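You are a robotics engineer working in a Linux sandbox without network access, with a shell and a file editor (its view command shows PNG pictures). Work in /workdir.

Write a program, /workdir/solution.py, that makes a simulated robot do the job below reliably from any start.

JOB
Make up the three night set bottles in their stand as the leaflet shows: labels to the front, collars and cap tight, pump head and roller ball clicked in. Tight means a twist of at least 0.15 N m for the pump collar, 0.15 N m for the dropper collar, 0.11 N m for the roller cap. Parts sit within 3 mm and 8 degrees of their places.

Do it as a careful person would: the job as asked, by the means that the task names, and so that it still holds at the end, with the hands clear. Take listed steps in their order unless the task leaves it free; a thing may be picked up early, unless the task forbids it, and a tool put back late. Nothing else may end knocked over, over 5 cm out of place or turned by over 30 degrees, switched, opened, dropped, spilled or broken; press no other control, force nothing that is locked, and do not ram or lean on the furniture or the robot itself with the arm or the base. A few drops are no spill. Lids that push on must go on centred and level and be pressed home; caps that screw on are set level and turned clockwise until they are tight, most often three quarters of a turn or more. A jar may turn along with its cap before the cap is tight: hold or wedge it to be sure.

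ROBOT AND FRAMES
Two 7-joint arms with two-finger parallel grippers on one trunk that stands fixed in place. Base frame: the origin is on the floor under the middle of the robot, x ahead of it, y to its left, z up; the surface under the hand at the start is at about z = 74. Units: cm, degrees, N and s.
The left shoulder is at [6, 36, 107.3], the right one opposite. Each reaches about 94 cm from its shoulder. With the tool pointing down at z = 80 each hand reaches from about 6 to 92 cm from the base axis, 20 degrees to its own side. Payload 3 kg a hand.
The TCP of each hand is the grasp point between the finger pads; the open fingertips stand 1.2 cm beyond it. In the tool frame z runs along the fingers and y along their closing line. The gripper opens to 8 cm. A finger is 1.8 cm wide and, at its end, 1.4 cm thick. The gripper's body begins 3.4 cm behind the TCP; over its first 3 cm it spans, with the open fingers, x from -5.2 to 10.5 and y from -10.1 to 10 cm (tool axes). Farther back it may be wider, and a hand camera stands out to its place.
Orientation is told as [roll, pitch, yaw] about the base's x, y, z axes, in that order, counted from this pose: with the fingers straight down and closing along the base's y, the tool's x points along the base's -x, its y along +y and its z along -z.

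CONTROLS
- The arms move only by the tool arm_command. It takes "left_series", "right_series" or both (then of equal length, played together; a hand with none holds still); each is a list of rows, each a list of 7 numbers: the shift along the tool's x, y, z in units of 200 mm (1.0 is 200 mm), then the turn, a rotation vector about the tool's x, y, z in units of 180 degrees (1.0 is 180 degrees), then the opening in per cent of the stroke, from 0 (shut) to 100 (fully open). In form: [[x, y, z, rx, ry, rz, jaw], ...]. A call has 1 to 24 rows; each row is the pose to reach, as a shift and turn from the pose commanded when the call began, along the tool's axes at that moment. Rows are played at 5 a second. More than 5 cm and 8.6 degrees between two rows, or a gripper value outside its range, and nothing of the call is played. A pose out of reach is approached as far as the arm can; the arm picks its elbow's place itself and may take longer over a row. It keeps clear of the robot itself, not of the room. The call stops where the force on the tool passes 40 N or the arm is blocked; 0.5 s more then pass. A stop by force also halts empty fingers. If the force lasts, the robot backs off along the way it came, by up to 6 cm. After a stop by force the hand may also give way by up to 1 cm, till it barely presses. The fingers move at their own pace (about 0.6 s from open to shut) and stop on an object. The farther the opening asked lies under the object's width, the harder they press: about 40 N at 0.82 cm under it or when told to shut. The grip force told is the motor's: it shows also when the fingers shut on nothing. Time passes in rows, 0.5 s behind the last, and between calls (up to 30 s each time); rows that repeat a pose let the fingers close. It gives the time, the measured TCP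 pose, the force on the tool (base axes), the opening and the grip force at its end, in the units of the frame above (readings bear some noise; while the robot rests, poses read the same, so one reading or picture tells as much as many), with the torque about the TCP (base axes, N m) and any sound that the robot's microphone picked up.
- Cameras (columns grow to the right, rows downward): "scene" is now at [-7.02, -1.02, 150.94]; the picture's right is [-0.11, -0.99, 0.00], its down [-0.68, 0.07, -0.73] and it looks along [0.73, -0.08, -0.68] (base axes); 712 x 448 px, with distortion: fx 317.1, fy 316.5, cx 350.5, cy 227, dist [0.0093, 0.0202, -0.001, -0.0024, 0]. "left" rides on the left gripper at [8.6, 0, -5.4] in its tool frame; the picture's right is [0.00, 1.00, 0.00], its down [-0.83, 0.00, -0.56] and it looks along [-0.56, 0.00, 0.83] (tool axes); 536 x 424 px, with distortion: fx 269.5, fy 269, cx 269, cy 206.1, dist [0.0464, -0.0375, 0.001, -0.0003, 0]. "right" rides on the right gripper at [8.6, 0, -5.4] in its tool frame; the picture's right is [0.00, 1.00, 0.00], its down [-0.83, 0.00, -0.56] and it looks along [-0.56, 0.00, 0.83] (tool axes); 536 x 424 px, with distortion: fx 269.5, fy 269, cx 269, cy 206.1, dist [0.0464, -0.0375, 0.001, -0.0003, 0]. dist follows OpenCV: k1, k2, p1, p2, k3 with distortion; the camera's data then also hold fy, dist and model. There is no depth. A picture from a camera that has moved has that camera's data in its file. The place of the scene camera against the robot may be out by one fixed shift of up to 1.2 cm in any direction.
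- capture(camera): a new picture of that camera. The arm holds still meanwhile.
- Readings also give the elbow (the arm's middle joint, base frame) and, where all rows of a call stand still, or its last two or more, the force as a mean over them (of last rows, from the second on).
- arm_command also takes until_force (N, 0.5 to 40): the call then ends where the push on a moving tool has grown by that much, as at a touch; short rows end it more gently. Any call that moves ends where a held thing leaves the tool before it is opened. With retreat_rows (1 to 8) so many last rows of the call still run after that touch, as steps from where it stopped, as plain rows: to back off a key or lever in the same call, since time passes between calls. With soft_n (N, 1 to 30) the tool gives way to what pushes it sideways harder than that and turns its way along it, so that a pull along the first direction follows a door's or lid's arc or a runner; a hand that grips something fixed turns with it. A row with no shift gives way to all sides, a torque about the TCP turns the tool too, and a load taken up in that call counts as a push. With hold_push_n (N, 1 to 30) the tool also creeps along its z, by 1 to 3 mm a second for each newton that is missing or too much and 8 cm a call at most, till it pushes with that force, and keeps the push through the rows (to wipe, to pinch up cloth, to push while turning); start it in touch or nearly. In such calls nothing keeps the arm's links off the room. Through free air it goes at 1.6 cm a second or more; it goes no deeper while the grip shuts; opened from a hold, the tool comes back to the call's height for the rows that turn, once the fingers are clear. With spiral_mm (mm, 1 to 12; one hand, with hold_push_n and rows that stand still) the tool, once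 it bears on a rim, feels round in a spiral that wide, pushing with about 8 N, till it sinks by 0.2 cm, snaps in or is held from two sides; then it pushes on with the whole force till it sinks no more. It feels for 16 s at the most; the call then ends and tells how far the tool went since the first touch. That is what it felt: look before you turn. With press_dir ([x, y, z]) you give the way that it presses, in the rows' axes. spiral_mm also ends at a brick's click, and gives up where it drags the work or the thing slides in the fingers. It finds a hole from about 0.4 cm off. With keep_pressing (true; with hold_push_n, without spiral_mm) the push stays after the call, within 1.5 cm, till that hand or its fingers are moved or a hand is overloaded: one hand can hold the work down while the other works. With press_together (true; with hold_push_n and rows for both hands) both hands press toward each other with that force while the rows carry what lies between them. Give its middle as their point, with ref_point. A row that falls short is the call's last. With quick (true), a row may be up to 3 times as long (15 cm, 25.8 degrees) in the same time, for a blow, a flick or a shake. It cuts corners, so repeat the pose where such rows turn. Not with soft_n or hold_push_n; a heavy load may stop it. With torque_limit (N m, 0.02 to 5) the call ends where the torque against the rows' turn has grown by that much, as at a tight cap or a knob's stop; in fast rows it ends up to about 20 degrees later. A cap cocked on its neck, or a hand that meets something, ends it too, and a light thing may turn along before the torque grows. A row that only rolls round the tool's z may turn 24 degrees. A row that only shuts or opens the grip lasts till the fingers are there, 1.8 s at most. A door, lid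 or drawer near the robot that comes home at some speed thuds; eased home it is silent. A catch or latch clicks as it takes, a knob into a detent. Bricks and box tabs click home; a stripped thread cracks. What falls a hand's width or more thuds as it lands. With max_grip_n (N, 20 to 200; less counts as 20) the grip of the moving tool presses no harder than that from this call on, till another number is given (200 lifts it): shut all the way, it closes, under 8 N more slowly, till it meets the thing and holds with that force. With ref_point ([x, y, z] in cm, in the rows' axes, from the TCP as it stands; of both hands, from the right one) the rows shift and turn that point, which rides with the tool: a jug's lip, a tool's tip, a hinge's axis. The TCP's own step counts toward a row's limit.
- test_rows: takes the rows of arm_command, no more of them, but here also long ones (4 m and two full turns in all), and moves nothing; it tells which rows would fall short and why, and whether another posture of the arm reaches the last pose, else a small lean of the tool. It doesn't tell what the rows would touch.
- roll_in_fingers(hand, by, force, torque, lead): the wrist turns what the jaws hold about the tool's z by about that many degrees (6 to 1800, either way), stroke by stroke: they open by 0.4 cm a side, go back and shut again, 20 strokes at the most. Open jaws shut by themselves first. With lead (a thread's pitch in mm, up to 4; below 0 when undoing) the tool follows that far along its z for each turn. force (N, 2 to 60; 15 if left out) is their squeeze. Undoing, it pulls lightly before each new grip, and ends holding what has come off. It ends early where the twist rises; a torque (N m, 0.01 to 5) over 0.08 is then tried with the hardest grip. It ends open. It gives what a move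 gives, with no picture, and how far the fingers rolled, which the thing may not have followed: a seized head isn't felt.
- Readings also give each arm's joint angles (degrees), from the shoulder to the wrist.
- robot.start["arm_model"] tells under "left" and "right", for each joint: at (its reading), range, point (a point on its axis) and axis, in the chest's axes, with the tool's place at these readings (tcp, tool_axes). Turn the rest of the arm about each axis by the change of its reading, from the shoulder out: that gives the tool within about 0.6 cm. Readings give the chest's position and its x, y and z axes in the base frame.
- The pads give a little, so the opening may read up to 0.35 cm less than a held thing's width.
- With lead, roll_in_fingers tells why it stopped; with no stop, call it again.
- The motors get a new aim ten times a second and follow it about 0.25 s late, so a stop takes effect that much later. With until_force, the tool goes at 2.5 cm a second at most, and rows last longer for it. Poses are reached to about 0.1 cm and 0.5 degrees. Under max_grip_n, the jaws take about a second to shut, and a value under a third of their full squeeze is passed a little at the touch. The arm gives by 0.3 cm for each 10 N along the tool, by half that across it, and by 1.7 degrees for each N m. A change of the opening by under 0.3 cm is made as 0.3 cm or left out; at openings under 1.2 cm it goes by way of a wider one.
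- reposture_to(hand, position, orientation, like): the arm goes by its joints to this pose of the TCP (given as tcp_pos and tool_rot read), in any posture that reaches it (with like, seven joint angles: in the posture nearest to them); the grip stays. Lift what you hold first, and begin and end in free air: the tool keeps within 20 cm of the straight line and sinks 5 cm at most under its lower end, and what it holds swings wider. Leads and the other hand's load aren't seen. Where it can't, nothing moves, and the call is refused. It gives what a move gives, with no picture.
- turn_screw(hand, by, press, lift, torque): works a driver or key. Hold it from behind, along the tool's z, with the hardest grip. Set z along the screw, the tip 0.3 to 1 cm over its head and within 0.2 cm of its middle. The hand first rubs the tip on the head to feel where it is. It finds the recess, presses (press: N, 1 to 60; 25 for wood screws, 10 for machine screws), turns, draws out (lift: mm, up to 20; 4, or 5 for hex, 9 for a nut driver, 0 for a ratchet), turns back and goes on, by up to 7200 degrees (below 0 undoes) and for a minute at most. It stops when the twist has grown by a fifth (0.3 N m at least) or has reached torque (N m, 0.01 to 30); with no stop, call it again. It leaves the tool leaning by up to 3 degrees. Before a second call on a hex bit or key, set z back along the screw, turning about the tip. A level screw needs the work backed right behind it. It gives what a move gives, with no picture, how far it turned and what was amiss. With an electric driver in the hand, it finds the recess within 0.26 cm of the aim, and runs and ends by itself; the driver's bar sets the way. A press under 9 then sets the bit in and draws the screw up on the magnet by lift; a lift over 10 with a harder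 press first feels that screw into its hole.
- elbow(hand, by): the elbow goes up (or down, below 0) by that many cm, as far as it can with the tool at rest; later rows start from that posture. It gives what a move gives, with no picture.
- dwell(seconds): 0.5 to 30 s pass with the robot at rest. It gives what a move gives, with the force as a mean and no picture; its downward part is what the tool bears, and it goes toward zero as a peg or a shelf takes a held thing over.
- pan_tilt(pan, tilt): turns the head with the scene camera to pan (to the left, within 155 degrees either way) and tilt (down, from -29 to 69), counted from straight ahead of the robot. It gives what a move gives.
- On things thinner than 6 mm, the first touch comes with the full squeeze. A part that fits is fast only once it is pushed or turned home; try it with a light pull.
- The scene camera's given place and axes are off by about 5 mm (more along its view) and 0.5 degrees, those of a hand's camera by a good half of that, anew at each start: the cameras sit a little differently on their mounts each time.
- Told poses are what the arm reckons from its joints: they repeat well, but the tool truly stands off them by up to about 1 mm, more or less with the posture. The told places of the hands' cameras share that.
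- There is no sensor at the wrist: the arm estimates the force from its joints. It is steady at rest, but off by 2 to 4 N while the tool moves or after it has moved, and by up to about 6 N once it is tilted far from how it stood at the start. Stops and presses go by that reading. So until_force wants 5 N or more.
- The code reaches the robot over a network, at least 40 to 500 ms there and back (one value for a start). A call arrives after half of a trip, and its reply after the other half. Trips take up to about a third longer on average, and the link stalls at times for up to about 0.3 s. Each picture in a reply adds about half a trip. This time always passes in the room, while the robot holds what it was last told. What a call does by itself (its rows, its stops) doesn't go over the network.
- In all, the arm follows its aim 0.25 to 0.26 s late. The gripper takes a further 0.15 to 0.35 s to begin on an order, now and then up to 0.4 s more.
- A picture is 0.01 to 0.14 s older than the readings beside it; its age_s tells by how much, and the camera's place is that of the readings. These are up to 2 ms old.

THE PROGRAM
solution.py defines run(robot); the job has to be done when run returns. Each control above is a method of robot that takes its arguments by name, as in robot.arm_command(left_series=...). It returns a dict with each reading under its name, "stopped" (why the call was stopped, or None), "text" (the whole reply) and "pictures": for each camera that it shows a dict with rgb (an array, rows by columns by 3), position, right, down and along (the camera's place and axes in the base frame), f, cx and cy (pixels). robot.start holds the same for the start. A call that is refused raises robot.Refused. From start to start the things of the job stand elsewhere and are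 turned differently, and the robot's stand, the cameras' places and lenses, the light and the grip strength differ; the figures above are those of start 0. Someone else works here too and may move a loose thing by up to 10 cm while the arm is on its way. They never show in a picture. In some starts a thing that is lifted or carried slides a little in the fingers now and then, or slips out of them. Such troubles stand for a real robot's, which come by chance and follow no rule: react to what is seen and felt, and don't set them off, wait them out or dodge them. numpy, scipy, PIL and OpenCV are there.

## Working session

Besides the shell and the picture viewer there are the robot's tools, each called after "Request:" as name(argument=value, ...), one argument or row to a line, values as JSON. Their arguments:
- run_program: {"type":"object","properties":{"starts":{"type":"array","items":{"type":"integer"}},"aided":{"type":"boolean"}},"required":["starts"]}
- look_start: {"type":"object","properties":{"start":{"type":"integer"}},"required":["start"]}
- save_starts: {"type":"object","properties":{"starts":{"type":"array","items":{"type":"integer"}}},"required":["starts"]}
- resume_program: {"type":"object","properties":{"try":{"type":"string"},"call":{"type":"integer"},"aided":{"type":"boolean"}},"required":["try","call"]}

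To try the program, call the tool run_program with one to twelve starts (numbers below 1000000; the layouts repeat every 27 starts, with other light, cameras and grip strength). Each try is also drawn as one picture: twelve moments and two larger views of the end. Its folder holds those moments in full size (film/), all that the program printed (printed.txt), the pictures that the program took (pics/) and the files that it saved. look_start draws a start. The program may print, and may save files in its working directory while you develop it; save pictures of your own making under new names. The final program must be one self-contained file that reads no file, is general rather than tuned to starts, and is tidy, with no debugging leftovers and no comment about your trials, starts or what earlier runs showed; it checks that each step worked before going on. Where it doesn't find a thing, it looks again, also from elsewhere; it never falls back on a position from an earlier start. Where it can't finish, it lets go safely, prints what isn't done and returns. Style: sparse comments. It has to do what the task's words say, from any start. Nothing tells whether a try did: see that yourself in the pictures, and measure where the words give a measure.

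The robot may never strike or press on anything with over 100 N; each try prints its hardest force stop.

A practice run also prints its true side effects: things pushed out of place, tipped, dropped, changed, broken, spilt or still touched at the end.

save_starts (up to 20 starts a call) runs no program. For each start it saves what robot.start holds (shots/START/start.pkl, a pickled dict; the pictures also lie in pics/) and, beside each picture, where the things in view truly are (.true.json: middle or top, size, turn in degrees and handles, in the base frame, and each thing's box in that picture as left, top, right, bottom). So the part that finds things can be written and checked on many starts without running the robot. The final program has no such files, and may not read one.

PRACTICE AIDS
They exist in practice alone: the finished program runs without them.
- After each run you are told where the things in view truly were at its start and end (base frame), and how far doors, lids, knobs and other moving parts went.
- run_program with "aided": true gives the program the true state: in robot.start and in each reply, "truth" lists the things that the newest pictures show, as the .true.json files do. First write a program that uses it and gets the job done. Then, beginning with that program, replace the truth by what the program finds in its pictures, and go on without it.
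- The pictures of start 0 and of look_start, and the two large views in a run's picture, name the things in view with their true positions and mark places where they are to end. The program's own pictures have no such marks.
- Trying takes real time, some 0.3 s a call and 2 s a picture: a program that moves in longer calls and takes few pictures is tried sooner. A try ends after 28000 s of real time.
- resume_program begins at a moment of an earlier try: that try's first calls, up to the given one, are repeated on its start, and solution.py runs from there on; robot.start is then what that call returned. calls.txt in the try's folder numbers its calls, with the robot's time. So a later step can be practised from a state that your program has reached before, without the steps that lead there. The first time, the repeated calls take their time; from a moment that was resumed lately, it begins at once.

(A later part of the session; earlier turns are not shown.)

```bash
cd /workdir; ls; ls dev runs; wc -l dev/*.py; du -sh runs
```

```text
__pycache__
dev
m.png
m2.png
m3.png
pics
runs
shots
solution.py
start0
tab.py
dev:
arm.py
bench.py
build.sh
calib.py
core.py
data.py
dbg.py
dims.pkl
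exp1.py
exp2.py
exp3.py
exp4.py
exp5.py
exp6.py
exp7.py
exp8.py
find.py
fitdims.py
fl.sh
head5.py
head6.py
job.py
lib0.py
lv.py
mk.sh
mont.py
mounts.pkl
off.py
old
shapes.py
shp.py
sl.sh
t1.py
t10.py
t11.py
t12.py
t13.py
t14.py
t15.py
t16.py
t17.py
t18.py
t19.py
t2.py
t3.py
t4.py
t5.py
t6.py
t7.py
t8.py
t9.py

runs:
002_start1
004_start22
005_start12
006_start12
007_start16
007_start19
007_start20
007_start26
008_start16
009_start16
010_start16
011_start13
011_start20
011_start3
012_start3
013_start3
014_start3
015_start3
016_start3
017_start13
018_start3
019_start3
020_start3
021_start3
022_start3
023_start3
024_start3
025_start3
026_start3
027_start3
028_start3
029_start3
030_start3
031_start3
032_start3
033_start3
034_start3
035_start3
036_start3
037_start3
038_start3
039_start3
040_start3
041_start3
042_start3
043_start3
044_start3
045_start3
046_start3
047_start3
048_start3
049_start3
050_start3
051_start27
051_start29
051_start34
051_start37
051_start39
051_start44
051_start45
051_start48
051_start50
051_start51
052_start3
052_start34
   197 dev/arm.py
   285 dev/bench.py
    48 dev/calib.py
   345 dev/core.py
    34 dev/data.py
    88 dev/dbg.py
   103 dev/exp1.py
    41 dev/exp2.py
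   149 dev/exp3.py
   141 dev/exp4.py
   133 dev/exp5.py
   126 dev/exp6.py
   140 dev/exp7.py
    22 dev/exp8.py
    76 dev/find.py
    43 dev/fitdims.py
   117 dev/head5.py
   131 dev/head6.py
   313 dev/job.py
    26 dev/lib0.py
    11 dev/lv.py
    18 dev/mont.py
    33 dev/off.py
   137 dev/shapes.py
    45 dev/shp.py
    13 dev/t1.py
    16 dev/t10.py
    11 dev/t11.py
    34 dev/t12.py
     7 dev/t13.py
    10 dev/t14.py
     9 dev/t15.py
    22 dev/t16.py
    10 dev/t17.py
    55 dev/t18.py
    12 dev/t19.py
    32 dev/t2.py
    26 dev/t3.py
    12 dev/t4.py
    41 dev/t5.py
     8 dev/t6.py
    25 dev/t7.py
    16 dev/t8.py
    10 dev/t9.py
  3171 total
1.6G	runs
```

```bash
cd /workdir/dev; cat core.py shapes.py arm.py
```

```text
import copy
import math
from collections import namedtuple
from functools import cached_property

import numpy as np
import cv2
from scipy.spatial.transform import Rotation

UP = np.array([0.0, 0.0, 1.0])
TOOL_DOWN = np.diag([-1.0, 1.0, -1.0])
TABLE = 74.0

# Colours as log(R/G), log(B/G): the table's wood as a camera sees it, the others against that wood, with their spreads.
WOOD = np.array([0.12, -0.32, 4.85], np.float32)
PAINTS = {"wood": (0.0, 0.0, 0.05, 0.08), "teal": (-0.38, 0.34, 0.08, 0.06), "grey": (-0.1, 0.235, 0.055, 0.065),
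          "pink": (0.29, 0.34, 0.08, 0.07), "brown": (0.39, -0.3, 0.09, 0.2), "green": (-0.62, -0.04, 0.2, 0.09),
          "gold": (0.12, -0.64, 0.06, 0.16), "crimson": (0.55, 0.45, 0.08, 0.07)}


def turn(rotvec):
    return cv2.Rodrigues(np.radians(np.asarray(rotvec, float)))[0]


def about_z(angle):
    return turn(UP * angle)


def unit(v):
    return v / np.maximum(np.linalg.norm(v, axis=-1, keepdims=True), 1e-9)


def apart(a, b):
    return math.hypot(a[0] - b[0], a[1] - b[1])


def wrap(angle):
    return (angle + 180) % 360 - 180


class Shape:
    """Edges and opaque solids of a thing, in its own frame.

    An edge sample with a radius stands for the silhouette of a rod of that radius."""

    def __init__(self):
        self.points, self.tangents, self.radii = np.zeros((0, 3)), np.zeros((0, 3)), np.zeros(0)
        self.boxes, self.rods, self.spots = [], [], []

    def spot(self, paint, points, weight=1.0):
        """Points that show this paint from above; with a weight under 0, points that don't."""
        self.spots.append((paint, np.array(points, float), weight))

    @cached_property
    def surface(self):
        u = unit(np.cross(self.tangents, np.eye(3)[np.abs(self.tangents).argmin(1)])) * self.radii[:, None]
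        v = np.cross(self.tangents, u)
        points = np.vstack([self.points + u * math.cos(a) + v * math.sin(a) for a in np.arange(4) * np.pi / 4])
        return points[np.unique(np.round(points / 0.2), axis=0, return_index=True)[1]]

    @cached_property
    def bounds(self):
        return np.array([self.surface.min(0), self.surface.max(0)])

    def edge(self, points, tangents, radius):
        for r in (radius, -radius) if radius else (0,):
            self.points = np.vstack([self.points, points])
            self.tangents = np.vstack([self.tangents, np.broadcast_to(tangents, points.shape)])
            self.radii = np.r_[self.radii, np.full(len(points), r)]

    def line(self, a, b, radius=0, step=0.2):
        a, b = np.array(a, float), np.array(b, float)
        n = max(2, int(np.linalg.norm(b - a) / step + 0.37))
        self.edge(a + (b - a) * ((np.arange(n) + 0.5) / n)[:, None], unit(b - a), radius)

    def loop(self, corners, radius=0, step=0.2):
        for a, b in zip(corners, corners[1:] + corners[:1]):
            self.line(a, b, radius, step)

    def ring(self, r, z, radius=0, at=(0, 0), n=32):
        self.edge(circle(r, z, n) + (*at, 0), np.cross(UP, circle(1, 0, n)), radius)

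    def rod(self, r, z0, z1, at=(0, 0), rims=(True, True), step=0.15):
        self.line((*at, z0 + 0.05), (*at, z1 - 0.05), r, step)
        for z, drawn in zip((z0, z1), rims):
            if drawn:
                self.ring(r, z, at=at)
        self.rods.append((*at, r, z0, z1))

    def block(self, low, high, r, step=0.25):
        """A box whose edges are rounded by r."""
        low, high = np.array(low, float), np.array(high, float)
        ends = np.array([low + r, high - r])
        for axis in range(3):
            for i, j in ((0, 0), (0, 1), (1, 0), (1, 1)):
                a, b = ends.copy()
                u, v = (axis + 1) % 3, (axis + 2) % 3
                a[u] = b[u] = ends[i, u]
                a[v] = b[v] = ends[j, v]
                self.line(a, b, r, step)
            lo, hi = ends.copy()
            lo[axis], hi[axis] = low[axis], high[axis]
            self.boxes.append((lo, hi))


def circle(r, z, n=8):
    a = np.arange(n) * 2 * np.pi / n
    return np.c_[r * np.cos(a), r * np.sin(a), np.full(n, z)]


def rectangle(x0, x1, y0, y1, z):
    return [(x0, y0, z), (x1, y0, z), (x1, y1, z), (x0, y1, z)]


def front_rectangle(half, y, z0, z1):
    return [(-half, y, z0), (half, y, z0), (half, y, z1), (-half, y, z1)]


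class Body:
    def __init__(self, shape, pos, axes):
        self.shape, self.pos, self.axes = shape, np.array(pos, float), np.array(axes, float)

    def world(self, local):
        return self.pos + np.asarray(local, float) @ self.axes.T

    def moved(self, shift=0.0, spin=0.0):
        return Body(self.shape, self.pos + shift, self.axes @ about_z(spin))

    @property
    def yaw(self):
        return math.degrees(math.atan2(self.axes[1, 0], self.axes[0, 0]))

    @property
    def tilt(self):
        return math.degrees(math.acos(min(self.axes[2, 2], 1)))

    def outline(self, eye):
        s = self.shape
        points, tangents = self.world(s.points), s.tangents @ self.axes.T
        to_eye = eye - points
        to_eye -= tangents * (to_eye * tangents).sum(1, keepdims=True)
        sine = np.clip(np.abs(s.radii) / np.maximum(np.linalg.norm(to_eye, axis=1), 1e-6), 0, 1)
        to_eye = unit(to_eye)
        side = np.cross(tangents, to_eye) * (s.radii * np.sqrt(1 - sine ** 2))[:, None]
        return points + side + to_eye * (np.abs(s.radii) * sine)[:, None], tangents

    def hides(self, points, eye, margin):
        """Which points this body, grown by margin, covers as seen from eye."""
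        start = (points - self.pos) @ self.axes
        way = (eye - points) @ self.axes
        way[np.abs(way) < 1e-9] = 1e-9
        hidden = np.zeros(len(points), bool)
        for low, high in self.shape.boxes:
            a, b = (low - margin - start) / way, (high + margin - start) / way
            hidden |= np.maximum(np.minimum(a, b).max(1), 0) < np.minimum(np.maximum(a, b).min(1), 1)
        flat = (way[:, :2] ** 2).sum(1)
        for x, y, r, z0, z1 in self.shape.rods:
            offset = start[:, :2] - (x, y)
            mid = -(offset * way[:, :2]).sum(1) / flat
            half = np.sqrt(np.maximum(mid ** 2 - ((offset ** 2).sum(1) - (r + margin) ** 2) / flat, 0))
            a, b = (z0 - margin - start[:, 2]) / way[:, 2], (z1 + margin - start[:, 2]) / way[:, 2]
            enter = np.maximum(np.maximum(mid - half, np.minimum(a, b)), 0)
            hidden |= enter < np.minimum(np.minimum(mid + half, np.maximum(a, b)), 1)
        return hidden


class View:
    """A picture with its camera; mount is the camera's shift (cm) and turn (degrees) in its own axes."""

    def __init__(self, picture, mount, blockers=()):
        self.rgb = np.ascontiguousarray(picture["rgb"])
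        self.told_eye = np.array(picture["position"], float)
        u, _, vt = np.linalg.svd(np.array([picture[k] for k in ("right", "down", "along")], float))
        self.told_axes = u @ vt
        self.focal = np.array([picture["f"], picture.get("fy", picture["f"])], float)
        self.centre = np.array([picture["cx"], picture["cy"]], float)
        self.dist = np.array(picture.get("dist", np.zeros(5)), float)
        self.size = np.array(self.rgb.shape[1::-1])
        self.blockers = list(blockers)
        self.tone = cv2.GaussianBlur(np.sqrt(self.rgb.astype(np.float32) + 10), (0, 0), 0.6)
        self.slopes, self.paints = {}, {}
        self.mount(mount)

    def mount(self, mount):
        self.eye = self.told_eye + mount[:3] @ self.told_axes
        self.axes = turn(mount[3:]) @ self.told_axes

    def bare(self):
        view = copy.copy(self)
        view.blockers = []
        return view

    def project(self, points):
        p = (points - self.eye) @ self.axes.T
        depth = np.maximum(p[..., 2], 1e-3)
        x, y = np.clip(p[..., 0] / depth, -1.6, 1.6), np.clip(p[..., 1] / depth, -1.2, 1.2)
        k1, k2, p1, p2, k3 = self.dist
        r2 = x * x + y * y
        gain = 1 + r2 * (k1 + r2 * (k2 + r2 * k3))
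        bent = np.stack([x * gain + 2 * p1 * x * y + p2 * (r2 + 2 * x * x),
                         y * gain + 2 * p2 * x * y + p1 * (r2 + 2 * y * y)], -1)
        bent[(p[..., 2] < 1) | (r2 > 2.2)] = 9
        return bent * self.focal + self.centre

    def rays(self, pixels):
        pixels = (np.asarray(pixels, float).reshape(-1, 1, 2) - self.centre) / self.focal
        flat = cv2.undistortPoints(pixels, np.eye(3), self.dist)[:, 0]
        return np.c_[flat, np.ones(len(flat))] @ self.axes

    def on_level(self, pixels, z):
        rays = self.rays(pixels)
        return self.eye + rays * ((z - self.eye[2]) / np.minimum(rays[:, 2:], -1e-3))

    def inside(self, pixels, border=3):
        return ((pixels > border) & (pixels < self.size - 1 - border)).all(-1)

    def sample(self, image, pixels):
        grid = pixels.reshape(len(pixels), -1, 2).astype(np.float32)
        values = cv2.remap(image, grid, None, cv2.INTER_LINEAR, borderMode=cv2.BORDER_REPLICATE)
        return values.reshape(pixels.shape[:-1] + image.shape[2:])

    def paint(self, name):
        """For each pixel, how likely it is to show this paint."""
        if not self.paints:
            red, green, blue = np.log(cv2.GaussianBlur(self.rgb.astype(np.float32), (0, 0), 0.7) + 6).transpose(2, 0, 1)
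            tint = np.dstack([red - green, blue - green, green])
            table = self.project(grid(((55, 100), 50, 0), 0.7) + TABLE * UP)
            table = tint[tuple(table[self.inside(table)].astype(int).T[::-1])]
            wood = table[(np.abs(table - WOOD) < (0.14, 0.15, 1.2)).all(1)]
            u, v, light = (tint - (np.median(wood, 0) if len(wood) > 60 else WOOD)).transpose(2, 0, 1)
            fits = {key: np.exp(-0.5 * (((u - u0) / su) ** 2 + ((v - v0) / sv) ** 2)) for key, (u0, v0, su, sv) in PAINTS.items()}
            total = sum(fits.values()) + 0.03
            self.paints.update({key: value / total for key, value in fits.items()})
            grey = self.paints["grey"]
            self.paints.update(white=grey * np.clip((light + 1.3) / 0.7, 0, 1), silver=grey * np.clip((light + 2.0) / 0.5, 0, 1),
                               black=np.clip((-1.3 - light) / 0.4, 0, 1) * np.clip(2 * grey + 0.3, 0, 1))
        return self.paints[name]

    def paint_score(self, body, shifts):
        """How well the body's paint would match the picture at each shift."""
        score = np.zeros(len(shifts))
        for paint, points, weight in body.shape.spots:
            for part in np.array_split(np.arange(len(shifts)), len(shifts) // 20000 + 1):
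                pixels = self.project(body.world(points) + shifts[part, None])
                score[part] += weight * (self.sample(self.paint(paint), pixels) * self.inside(pixels, 0)).mean(1)
        return score

    def edges_of(self, body, others=()):
        """Indices, pixels and normals of the body's edge samples that are in plain sight."""
        points, tangents = body.outline(self.eye)
        pixels = self.project(points)
        along = (self.project(points + 0.02 * tangents) - pixels) / 0.02
        scale = self.focal[0] / np.linalg.norm(points - self.eye, axis=1)
        seen = self.inside(pixels) & (np.linalg.norm(along, axis=1) > 0.3 * scale)
        seen &= ~body.hides(points, self.eye, -0.012)
        for other in others:
            if other is not body:
                seen &= ~other.hides(points, self.eye, -0.012)
        for blocker in self.blockers:
            if blocker.shape is not body.shape:
                seen &= ~blocker.hides(points, self.eye, 0.1)
        index = np.flatnonzero(seen)
        return index, pixels[index], unit(along[index]) @ np.array([[0, 1.0], [-1, 0]])

    def edge_score(self, body, shifts, blur=1.0, others=(), most=160):
        """How well the body's edges would lie on the picture's at each shift, and how many were tried."""
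        if blur not in self.slopes:
            smooth = cv2.GaussianBlur(self.tone, (0, 0), blur)
            gx, gy = (cv2.Sobel(smooth, -1, k, 1 - k, scale=(0.6 + blur) / 8) for k in (1, 0))
            self.slopes[blur] = np.dstack([(gx * gx - gy * gy).sum(2), (2 * gx * gy).sum(2)])
        index, _, normals = self.edges_of(body, others)
        count = len(index)
        if count < 5:
            return np.zeros(len(shifts)), 0
        some = np.unique(np.linspace(0, count - 1, most).astype(int))
        (nx, ny), points = normals[some].T, body.outline(self.eye)[0][index[some]]
        scores = []
        for part in np.array_split(shifts, len(shifts) // 2000 + 1):
            pixels = self.project(points + part[:, None])
            slope = self.sample(self.slopes[blur], pixels)
            across = np.sqrt(np.maximum(slope[..., 0] * (nx * nx - ny * ny) + slope[..., 1] * 2 * nx * ny, 0))
            scores.append((across / (across + 0.6) * self.inside(pixels)).mean(1))
        return np.concatenate(scores), count

    def nearest_edges(self, pixels, normals, reach):
        """Offset along each normal to the likeliest edge within reach, and that edge's strength."""
        steps = np.arange(-reach - 1.5, reach + 1.6, 0.5)
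        line = pixels[:, None] + normals[:, None] * steps[:, None]
        sideways = normals[:, None, ::-1] * (1, -1)
        profile = sum(self.sample(self.tone, line + k * sideways) for k in (-1, 0, 1)) / 3
        slope = np.linalg.norm(profile[:, 2:] - profile[:, :-2], axis=2)
        left, mid, right = slope[:, :-2], slope[:, 1:-1], slope[:, 2:]
        steps = steps[2:-2]
        score = np.where((mid >= left) & (mid > right), np.minimum(mid, 1.5) * np.exp(-(steps / reach) ** 2), 0)
        pick = np.arange(len(pixels)), score.argmax(1)
        left, mid, right = left[pick], mid[pick], right[pick]
        offset = steps[pick[1]] + 0.25 * (right - left) / np.maximum(2 * mid - left - right, 1e-6)
        return offset, np.where(score[pick] > 0, mid, 0)


def adjust(place, spread, pairs, others=(), reaches=(6, 4, 3, 2, 2, 1.5)):
    """Moves the parameters that place() applies till the bodies' edges lie on those in the views.

    Returns the parameters and the share of the edge samples that were matched."""
    spread = np.asarray(spread, float)
    x = np.zeros(len(spread))
    share = 0.0
    for reach in reaches:
        place(x)
        found = []
        for view, body in pairs:
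            index, pixels, normals = view.edges_of(body, others)
            if len(index):
                offset, strength = view.nearest_edges(pixels, normals, reach)
                found.append((view, body, index, pixels, normals, offset, strength))
        if not found:
            return x, 0.0
        offset = np.concatenate([f[5] for f in found])
        trust = np.clip((np.concatenate([f[6] for f in found]) - 0.15) / 0.5, 0, 1)
        slopes = np.zeros((len(offset), len(x)))
        for k, step in enumerate(np.eye(len(x)) * 1e-3):
            place(x + step)
            slopes[:, k] = np.concatenate([((view.project(body.outline(view.eye)[0][index]) - pixels) * normals).sum(1)
                                           for view, body, index, pixels, normals, _, _ in found]) / 1e-3
< truncated lines 325-366 >
... Part("pump stem", -1.25, 1.2, 0.0, 1.4, 3.2, 30),
         "pump head": Part("pump stem", 1.5, 1.1, 0.45, 1.4, 1.8, 40),
         "pipette": Part("serum bottle", 8.0, 6.0, 0.0, 1.6, 1.2, 30),
         "dropper collar": Part("serum bottle", 6.75, 2.95, 0.75, 1.6, 2.6, 30),
         "roller ball": Part("eye gel bottle", 7.2, 0.8, 0.1, 1.32, 1.5, 40),
         "roller cap": Part("eye gel bottle", 6.0, 1.2, 0.7, 2.0, 2.4, 30)}
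STAND_WALLS = (-3.05, 3.15)
# The hand in its tool frame: a finger, counted from its pad's face, and the body with its bracket and camera.
FINGER_BOXES = np.array([((-0.9, -0.03, -0.65), (0.9, 1.4, 0.9)), ((-0.9, 0.9, -1.6), (0.9, 2.1, -0.65)),
                         ((-1.0, 1.3, -2.4), (1.0, 2.8, -1.5)), ((-1.1, 1.4, -5), (1.1, 3.3, -2.3))])
PALM_BOXES = np.array([((-1.7, 0, -5), (1.7, 10.1, -3.4)), ((-2.4, 0, -15), (2.4, 10.1, -5)),
                       ((-5.2, 0, -15), (0, 1.6, -4.3)), ((0, 0, -15), (10.5, 2.5, -4.5))])


def make_stand():
    s = Shape()
    hx, hy = STAND_HALF
    s.loop(rectangle(-hx + 0.02, hx - 0.02, -hy, hy, STAND_TOP), step=0.4)
    s.loop(front_rectangle(4.52, -hy, 0.89, 2.31), step=0.4)
    s.boxes.append((np.array([-hx, -hy, 0]), np.array([hx, hy, STAND_TOP])))
    for at, half, *_ in BOTTLES.values():
        pocket = half + 0.045
        s.loop(rectangle(at - pocket, at + pocket, -pocket, pocket, STAND_TOP))
    along = np.linspace(-9.2, 9.2, 7)
    s.spot("white", [(x, y, STAND_TOP) for x in along for y in (-2.9, 2.9)] + [(x, 0, STAND_TOP) for x in (-9.2, -3, 3, 8.7)])
    s.spot("white", [(x, y, STAND_TOP) for x in along for y in (-6, 6)] + [(x, y, STAND_TOP) for x in (-12, 12) for y in (-2, 0, 2)], -1)
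    return s


def make_tray():
    s = Shape()
    hx, hy = TRAY_HALF
    for k in (1, -1):
        s.line((1 - hx, k * (hy - 0.15), 1.2), (hx - 1, k * (hy - 0.15), 1.2), 0.15, 0.6)
        s.line((k * (hx - 0.15), 1 - hy, 1.2), (k * (hx - 0.15), hy - 1, 1.2), 0.15, 0.6)
    for margin, weight in ((-0.9, 1), (0.9, -1)):
        x, y = hx + margin, hy + margin
        s.spot("teal", [(t * x, k * y, 1) for t in np.linspace(-0.85, 0.85, 7) for k in (1, -1)]
               + [(k * x, t * y, 1) for t in np.linspace(-0.75, 0.75, 5) for k in (1, -1)], weight)
    return s


def make_bottle(half, shoulder, neck, bore, height, label, paint):
    s = Shape()
    s.block((-half + 0.015, -half + 0.015, 0), (half - 0.015, half - 0.015, shoulder), 0.25)
    s.rod(neck, shoulder, height - 0.04, rims=(False, True))
    s.ring(bore, height - 0.04)
    s.loop(front_rectangle(label[0], -half - 0.005, *label[1:]))
    s.spot(paint, np.vstack([circle(half - 0.25, shoulder), circle(neck - 0.15, height - 0.1), circle(half - 0.4, 0.5)]))
    s.spot(paint, circle(half * 1.4 + 1.3, shoulder), -0.5)
    return s


def make_shapes():
    """The things as the leaflet draws them: z up, the front along -y. Inserts count from their seating face."""
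    shapes = {"stand": make_stand(), "tray": make_tray()}
    for (name, sizes), paint in zip(BOTTLES.items(), ("pink", "brown", "green")):
        shapes[name] = make_bottle(*sizes[1:], paint)
    for (name, (radius, height, hole)), paint in zip(CAPS.items(), ("gold", "white", "silver")):
        s = shapes[name] = Shape()
        s.rod(radius, 0, height)
        s.spot(paint, circle((radius + hole) / 2, height, 12) if hole else np.vstack([circle(0.3, height, 6), circle(0.95, height)]))
        s.spot(paint, circle(radius + 1.0, height, 12), -0.7)
        if hole:
            s.ring(hole, height)
    s = shapes["pump stem"] = Shape()
    s.rod(1.14, 0, 0.2)
    s.rod(0.6, 0.2, 1.4, rims=(False, True))
    s.rod(0.28, 1.4, 2.6, rims=(False, True))
    s.rod(0.55, -3.0, 0, rims=(False, False))
    s.rod(0.17, -7.8, -3.5, rims=(False, False))
    s.spot("white", np.vstack([circle(0.85, 0.2), np.outer((0.6, 1.0, 1.4, 1.9, 2.3), UP)]))
    s.spot("white", circle(2.4, 0.8), -0.7)
    s = shapes["pipette"] = Shape()
    s.rod(0.83, 0, 0.12, rims=(True, False))
    s.rod(0.59, 0.12, 2.6, rims=(False, False))
    s.ring(0.001, 2.6, 0.59, n=8)
    s.rod(0.3, -5.2, 0, rims=(False, False))
    s.spot("black", np.vstack([circle(0.3, z, 4) for z in (0.4, 1.2, 2.0, 2.7)]))
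    s.spot("black", circle(2.2, 1.6), -0.7)
    s = shapes["roller ball"] = Shape()
    s.rod(0.755, 0, 0.88)
    s.ring(0.45, 0.88)
    s.rod(0.52, -0.8, 0, rims=(True, False))
    s.spot("silver", np.vstack([circle(0.55, 0.8), [(0, 0, 1.1)]]))
    s.spot("silver", circle(1.2, 0.8, 12), -1)
    s = shapes["pump head"] = Shape()
    s.rod(0.9, 0, 1.72)
    s.block((-0.35, -2.39, 1.15), (0.35, -0.8, 1.7), 0.08, 0.15)
    s.spot("crimson", circle(0.6, 1.6), 0.7)
    s.spot("crimson", [(0, y, 1.5) for y in (-1.3, -1.7, -2.1)], 0.3)
    for name, (height, radius) in HOLDERS.items():
        s = shapes[name + " holder"] = Shape()
        s.rod(radius, -height, -0.02)
    s = shapes["pad"] = Shape()
    for x, z, end in ((0.87, 0.85, 1.3), (0.87, -0.65, 0.83), (-0.87, -0.65, 0.83)):
        s.line((x, 0.25, z), (x, end, z), step=0.1)
    s.line((0.87, 0.93, -0.55), (0.87, 0.93, 0.75), step=0.1)
    s.line((0.87, 1.415, -0.45), (0.87, 1.415, 0.75), step=0.1)
    s = shapes["finger"] = Shape()
    s.boxes = list(FINGER_BOXES)
    return shapes


SHAPES = make_shapes()


def fit(body, views, shift, tilt=0.0, spin=0.0, others=(), frame=np.eye(3), pivot=(0, 0, 0), reaches=(3, 2, 2, 1.5)):
    """Refines a body's pose; shift (cm) and tilt, spin (degrees) are the doubts along and about the frame's axes."""
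    point, axes = body.world(pivot), body.axes.copy()

    def place(x):
        body.axes = turn(frame @ x[3:]) @ axes
        body.pos = point + frame @ x[:3] - body.axes @ pivot

    spread = np.maximum(np.r_[np.broadcast_to(shift, 3), np.broadcast_to(tilt, 2), spin], 1e-4)
    return adjust(place, spread, [(view, body) for view in views], others, reaches)[1]


class Trouble(Exception):
    pass


class Slipped(Trouble):
    pass


def tool_axes(yaw=0.0, pitch=0.0):
    return about_z(yaw) @ turn([0, pitch, 0]) @ TOOL_DOWN


def rotvec(matrix):
    return Rotation.from_matrix(matrix).as_rotvec(degrees=True)


class Hold:
    """How a gripped thing sits in the tool's frame."""

    def __init__(self, name, body, pos, axes):
        self.name, self.offset, self.axes = name, (body.pos - pos) @ axes, axes.T @ body.axes
        self.offset[1] *= name == "stand"

    def body(self, pos, axes):
        return Body(SHAPES[self.name], pos + axes @ self.offset, axes @ self.axes)

    def tool_pose(self, body):
        axes = body.axes @ self.axes.T
        return body.pos - axes @ self.offset, axes


class Arm:
    def __init__(self, robot, readings, side):
        self.robot, self.readings, self.side = robot, readings, side
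        self.sign = 1 if side == "left" else -1
        self.opening, self.hold, self.sounds = 8.0, None, ""
        self.mount, self.level = np.zeros(6), TABLE
        self.eye_in_tool = (readings["pictures"][side]["position"] - self.pos) @ self.axes
        model = readings["arm_model"][side]
        shoulder, elbow, wrist = np.array(model["point"])[[1, 3, 5]]
        self.shoulder = shoulder + readings["chest position"]
        self.span = np.linalg.norm(elbow - shoulder) + np.linalg.norm(wrist - elbow)
        hand, along = model["tcp"] - wrist, np.array(model["axis"][6])
        self.hand_length, self.hand_offset = abs(hand @ along), np.linalg.norm(np.cross(hand, along))

    pos = property(lambda self: np.array(self.readings[self.side + "_tcp_pos"], float))
    force = property(lambda self: np.array(self.readings[self.side + "_ft_force"], float))
    twist = property(lambda self: self.readings[self.side + "_ft_torque"][2])
    gap = property(lambda self: self.readings[self.side + "_finger_gap"])
    yaw = property(lambda self: self.wrist_yaw(self.pos, self.axes))
    load = property(lambda self: self.hold.body(self.pos, self.axes))

    @property
    def axes(self):
        return Rotation.from_euler("xyz", self.readings[self.side + "_tool_rot"], degrees=True).as_matrix() @ TOOL_DOWN

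    def middle_yaw(self, pos):
        return math.degrees(math.atan2(pos[1] - self.shoulder[1], pos[0] - self.shoulder[0])) - 45 * self.sign

    def wrist_yaw(self, pos, axes):
        """The tool's yaw, counted the way round that the wrist can get there."""
        middle = self.middle_yaw(pos)
        return middle + wrap(math.degrees(math.atan2(-axes[0, 1], axes[1, 1])) - middle)

    def wrist_room(self, pos, axes):
        return 145 - abs(self.wrist_yaw(pos, axes) - self.middle_yaw(pos))

    def reach(self, pos, axes=TOOL_DOWN):
        """How much farther the arm could stretch at this pose."""
        way = (pos - self.shoulder) @ axes - self.hand_length * UP
        return self.span - math.hypot(way[2], math.hypot(*way[:2]) - self.hand_offset)

    def drawn_in(self, pos, axes):
        return pos + unit((self.shoulder - pos) * (1, 1, 0)) * max(1.5 - self.reach(pos, axes), 0) * 1.1

    def call(self, control, **arguments):
        try:
            reply = getattr(self.robot, control)(**arguments)
        except self.robot.Refused as refusal:
            raise Trouble(f"a call was refused: {refusal}") from refusal
        self.readings.update(reply)
        self.sounds += str(reply.get("heard") or "")
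        if self.hold and self.gap < 0.3:
            name, self.hold = self.hold.name, None
            raise Slipped(f"the {name} slipped out of the fingers")
        return reply

    def play_rows(self, rows, **options):
        jaw = float(np.clip(self.opening / 0.08, 0, 100))
        return self.call("arm_command", **{self.side + "_series": [[*map(float, row), jaw] for row in rows]}, **options)

    def play(self, steps, **options):
        """Plays (shift, turn) steps given in base axes, counted from the pose last commanded."""
        axes = self.axes
        return self.play_rows([np.r_[shift @ axes / 20, spin @ axes / 180] for shift, spin in steps], **options)

    def stay(self, rows=2, **options):
        return self.play_rows(np.zeros((rows, 6)), **options)

    def roll(self, angle, step):
        """Turns about the tool's own axis; clockwise from above where the angle is positive."""
        n = math.ceil(abs(angle) / step + 0.01)
        return self.play_rows([(0, 0, 0, 0, 0, angle * (i + 1) / n / 180) for i in range(n)])

    def shift(self, shift, step=1.0, **options):
        n = int(np.clip(math.ceil(np.linalg.norm(shift) / step), 1, 24))
        return self.play([(shift * (i + 1) / n, np.zeros(3)) for i in range(n)], **options)

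    def move(self, pos, axes=None, step=4.0, **options):
        axes = self.axes if axes is None else axes
        shift, spin = pos - self.pos, rotvec(axes @ self.axes.T)
        swing = self.wrist_yaw(pos, axes) - self.yaw
        n = math.ceil(max(np.linalg.norm(shift) / step, max(np.linalg.norm(spin), abs(swing)) / 7.5) * 1.3 + 0.01)
        if n > 24:
            self.move(self.pos + shift / 2, about_z(swing / 2) @ self.axes, step, **options)
            return self.move(pos, axes, step, **options)
        t = np.arange(1, n + 1) / n
        t = t - 0.3 * np.sin(2 * np.pi * t) / (2 * np.pi)
        reply = self.play([(shift * k, spin * k) for k in t], **options)
        if reply["stopped"]:
            self.stay(3)
            raise Trouble(f"the {self.side} arm was stopped: {reply['stopped']}")

    def settle(self, pos, axes, point=np.zeros(3), within=0.03):
        """Hops till a point of the tool stands where the pose wants it; the arm ignores smaller steps."""
        goal = pos + axes @ point
        for attempt in range(8):
            miss, spin = goal - self.pos - self.axes @ point, rotvec(axes @ self.axes.T)
            if np.linalg.norm(miss) > 1.5 or np.linalg.norm(spin) > 5:
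                raise Trouble(f"the {self.side} arm doesn't get to its place")
            askew = np.linalg.norm(spin) > 0.5 and attempt < 3
            if np.linalg.norm(miss[:2]) < within + 0.004 * attempt and abs(miss[2]) < 0.12 and not askew:
                break
            spin = spin * askew
            shift = miss * (0.7 if np.linalg.norm(miss) < 0.15 else 1) - np.cross(np.radians(spin), self.axes @ point)
            self.play([(shift + 0.25 * UP, spin + UP * askew), (shift, spin)])

    def touch_down(self, z, force=6):
        """Lowers the tool to a little under z, or till it bears on something."""
        if self.pos[2] - z > 2 and self.shift(UP * (z + 1.2 - self.pos[2]), 0.3, until_force=force)["stopped"]:
            self.shift(0.2 * UP)
        for _ in range(4):
            if self.pos[2] < z - 0.25 or self.shift(UP * max(z - 0.5 - self.pos[2], -2.4), 0.1, until_force=force)["stopped"]:
                break

    def ease(self):
        """Takes back a push that is left on the tool."""
        if self.force[2] > 6:
            self.shift(UP * (self.force[2] - 3) / 18, 0.3)

    def open(self, gap):
        self.opening, self.hold = min(gap, 8.0), None
        self.stay(3)

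    def grip(self, force):
        self.opening = 0.0
        self.stay(4, max_grip_n=force)

    def fingers(self, shape):
        return [Body(SHAPES[shape], self.pos + self.axes[:, 1] * k * self.gap / 2, self.axes * (1, k, 1)) for k in (1, -1)]

    def look(self):
        picture = self.call("capture", camera=self.side)["pictures"][self.side]
        blockers = self.fingers("finger") + ([self.load] if self.hold else [])
        view = View(dict(picture, position=self.pos + self.axes @ self.eye_in_tool), self.mount, blockers)
        view.pads = self.fingers("pad")
        return view

    def pose_to_see(self, point, distance, yaw, pitch=0.0):
        axes = tool_axes(yaw, pitch)
        return self.drawn_in(point - axes @ (np.array([-0.45, 0, 0.893]) * distance + self.eye_in_tool), axes), axes


def box_distance(points, boxes):
    return np.linalg.norm(np.maximum(np.maximum(boxes[:, :1] - points, points - boxes[:, 1:]), 0), axis=2).min(0)


class Obstacles:
    def __init__(self, bodies, floor):
        self.points = np.vstack([body.world(body.shape.surface) for body in bodies] + [np.zeros(3)])
        self.floor = floor

    def room(self, pos, axes, gap, hold=None):
        """The least distance from the hand, and from what it holds, to these things; at most 3 cm."""
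        points = self.points[np.linalg.norm(self.points[:, :2] - pos[:2], axis=1) < 16]
        fingers = FINGER_BOXES + (0, gap / 2, 0)
        fingers[0, 1, 2] = 1.2
        boxes, local = np.vstack([fingers, PALM_BOXES]), (points - pos) @ axes
        local[:, 1] = np.abs(local[:, 1])
        distance = box_distance(local, boxes)
        if hold:
            body = hold.body(pos, axes)
            distance = np.minimum(distance, box_distance((points - body.pos) @ body.axes, body.shape.bounds[None]))
        lowest = pos[2] + (boxes * axes[2]).min(1).sum(1).min()
        return min(np.min(distance, initial=3.0), 10 * (lowest - self.floor))
```

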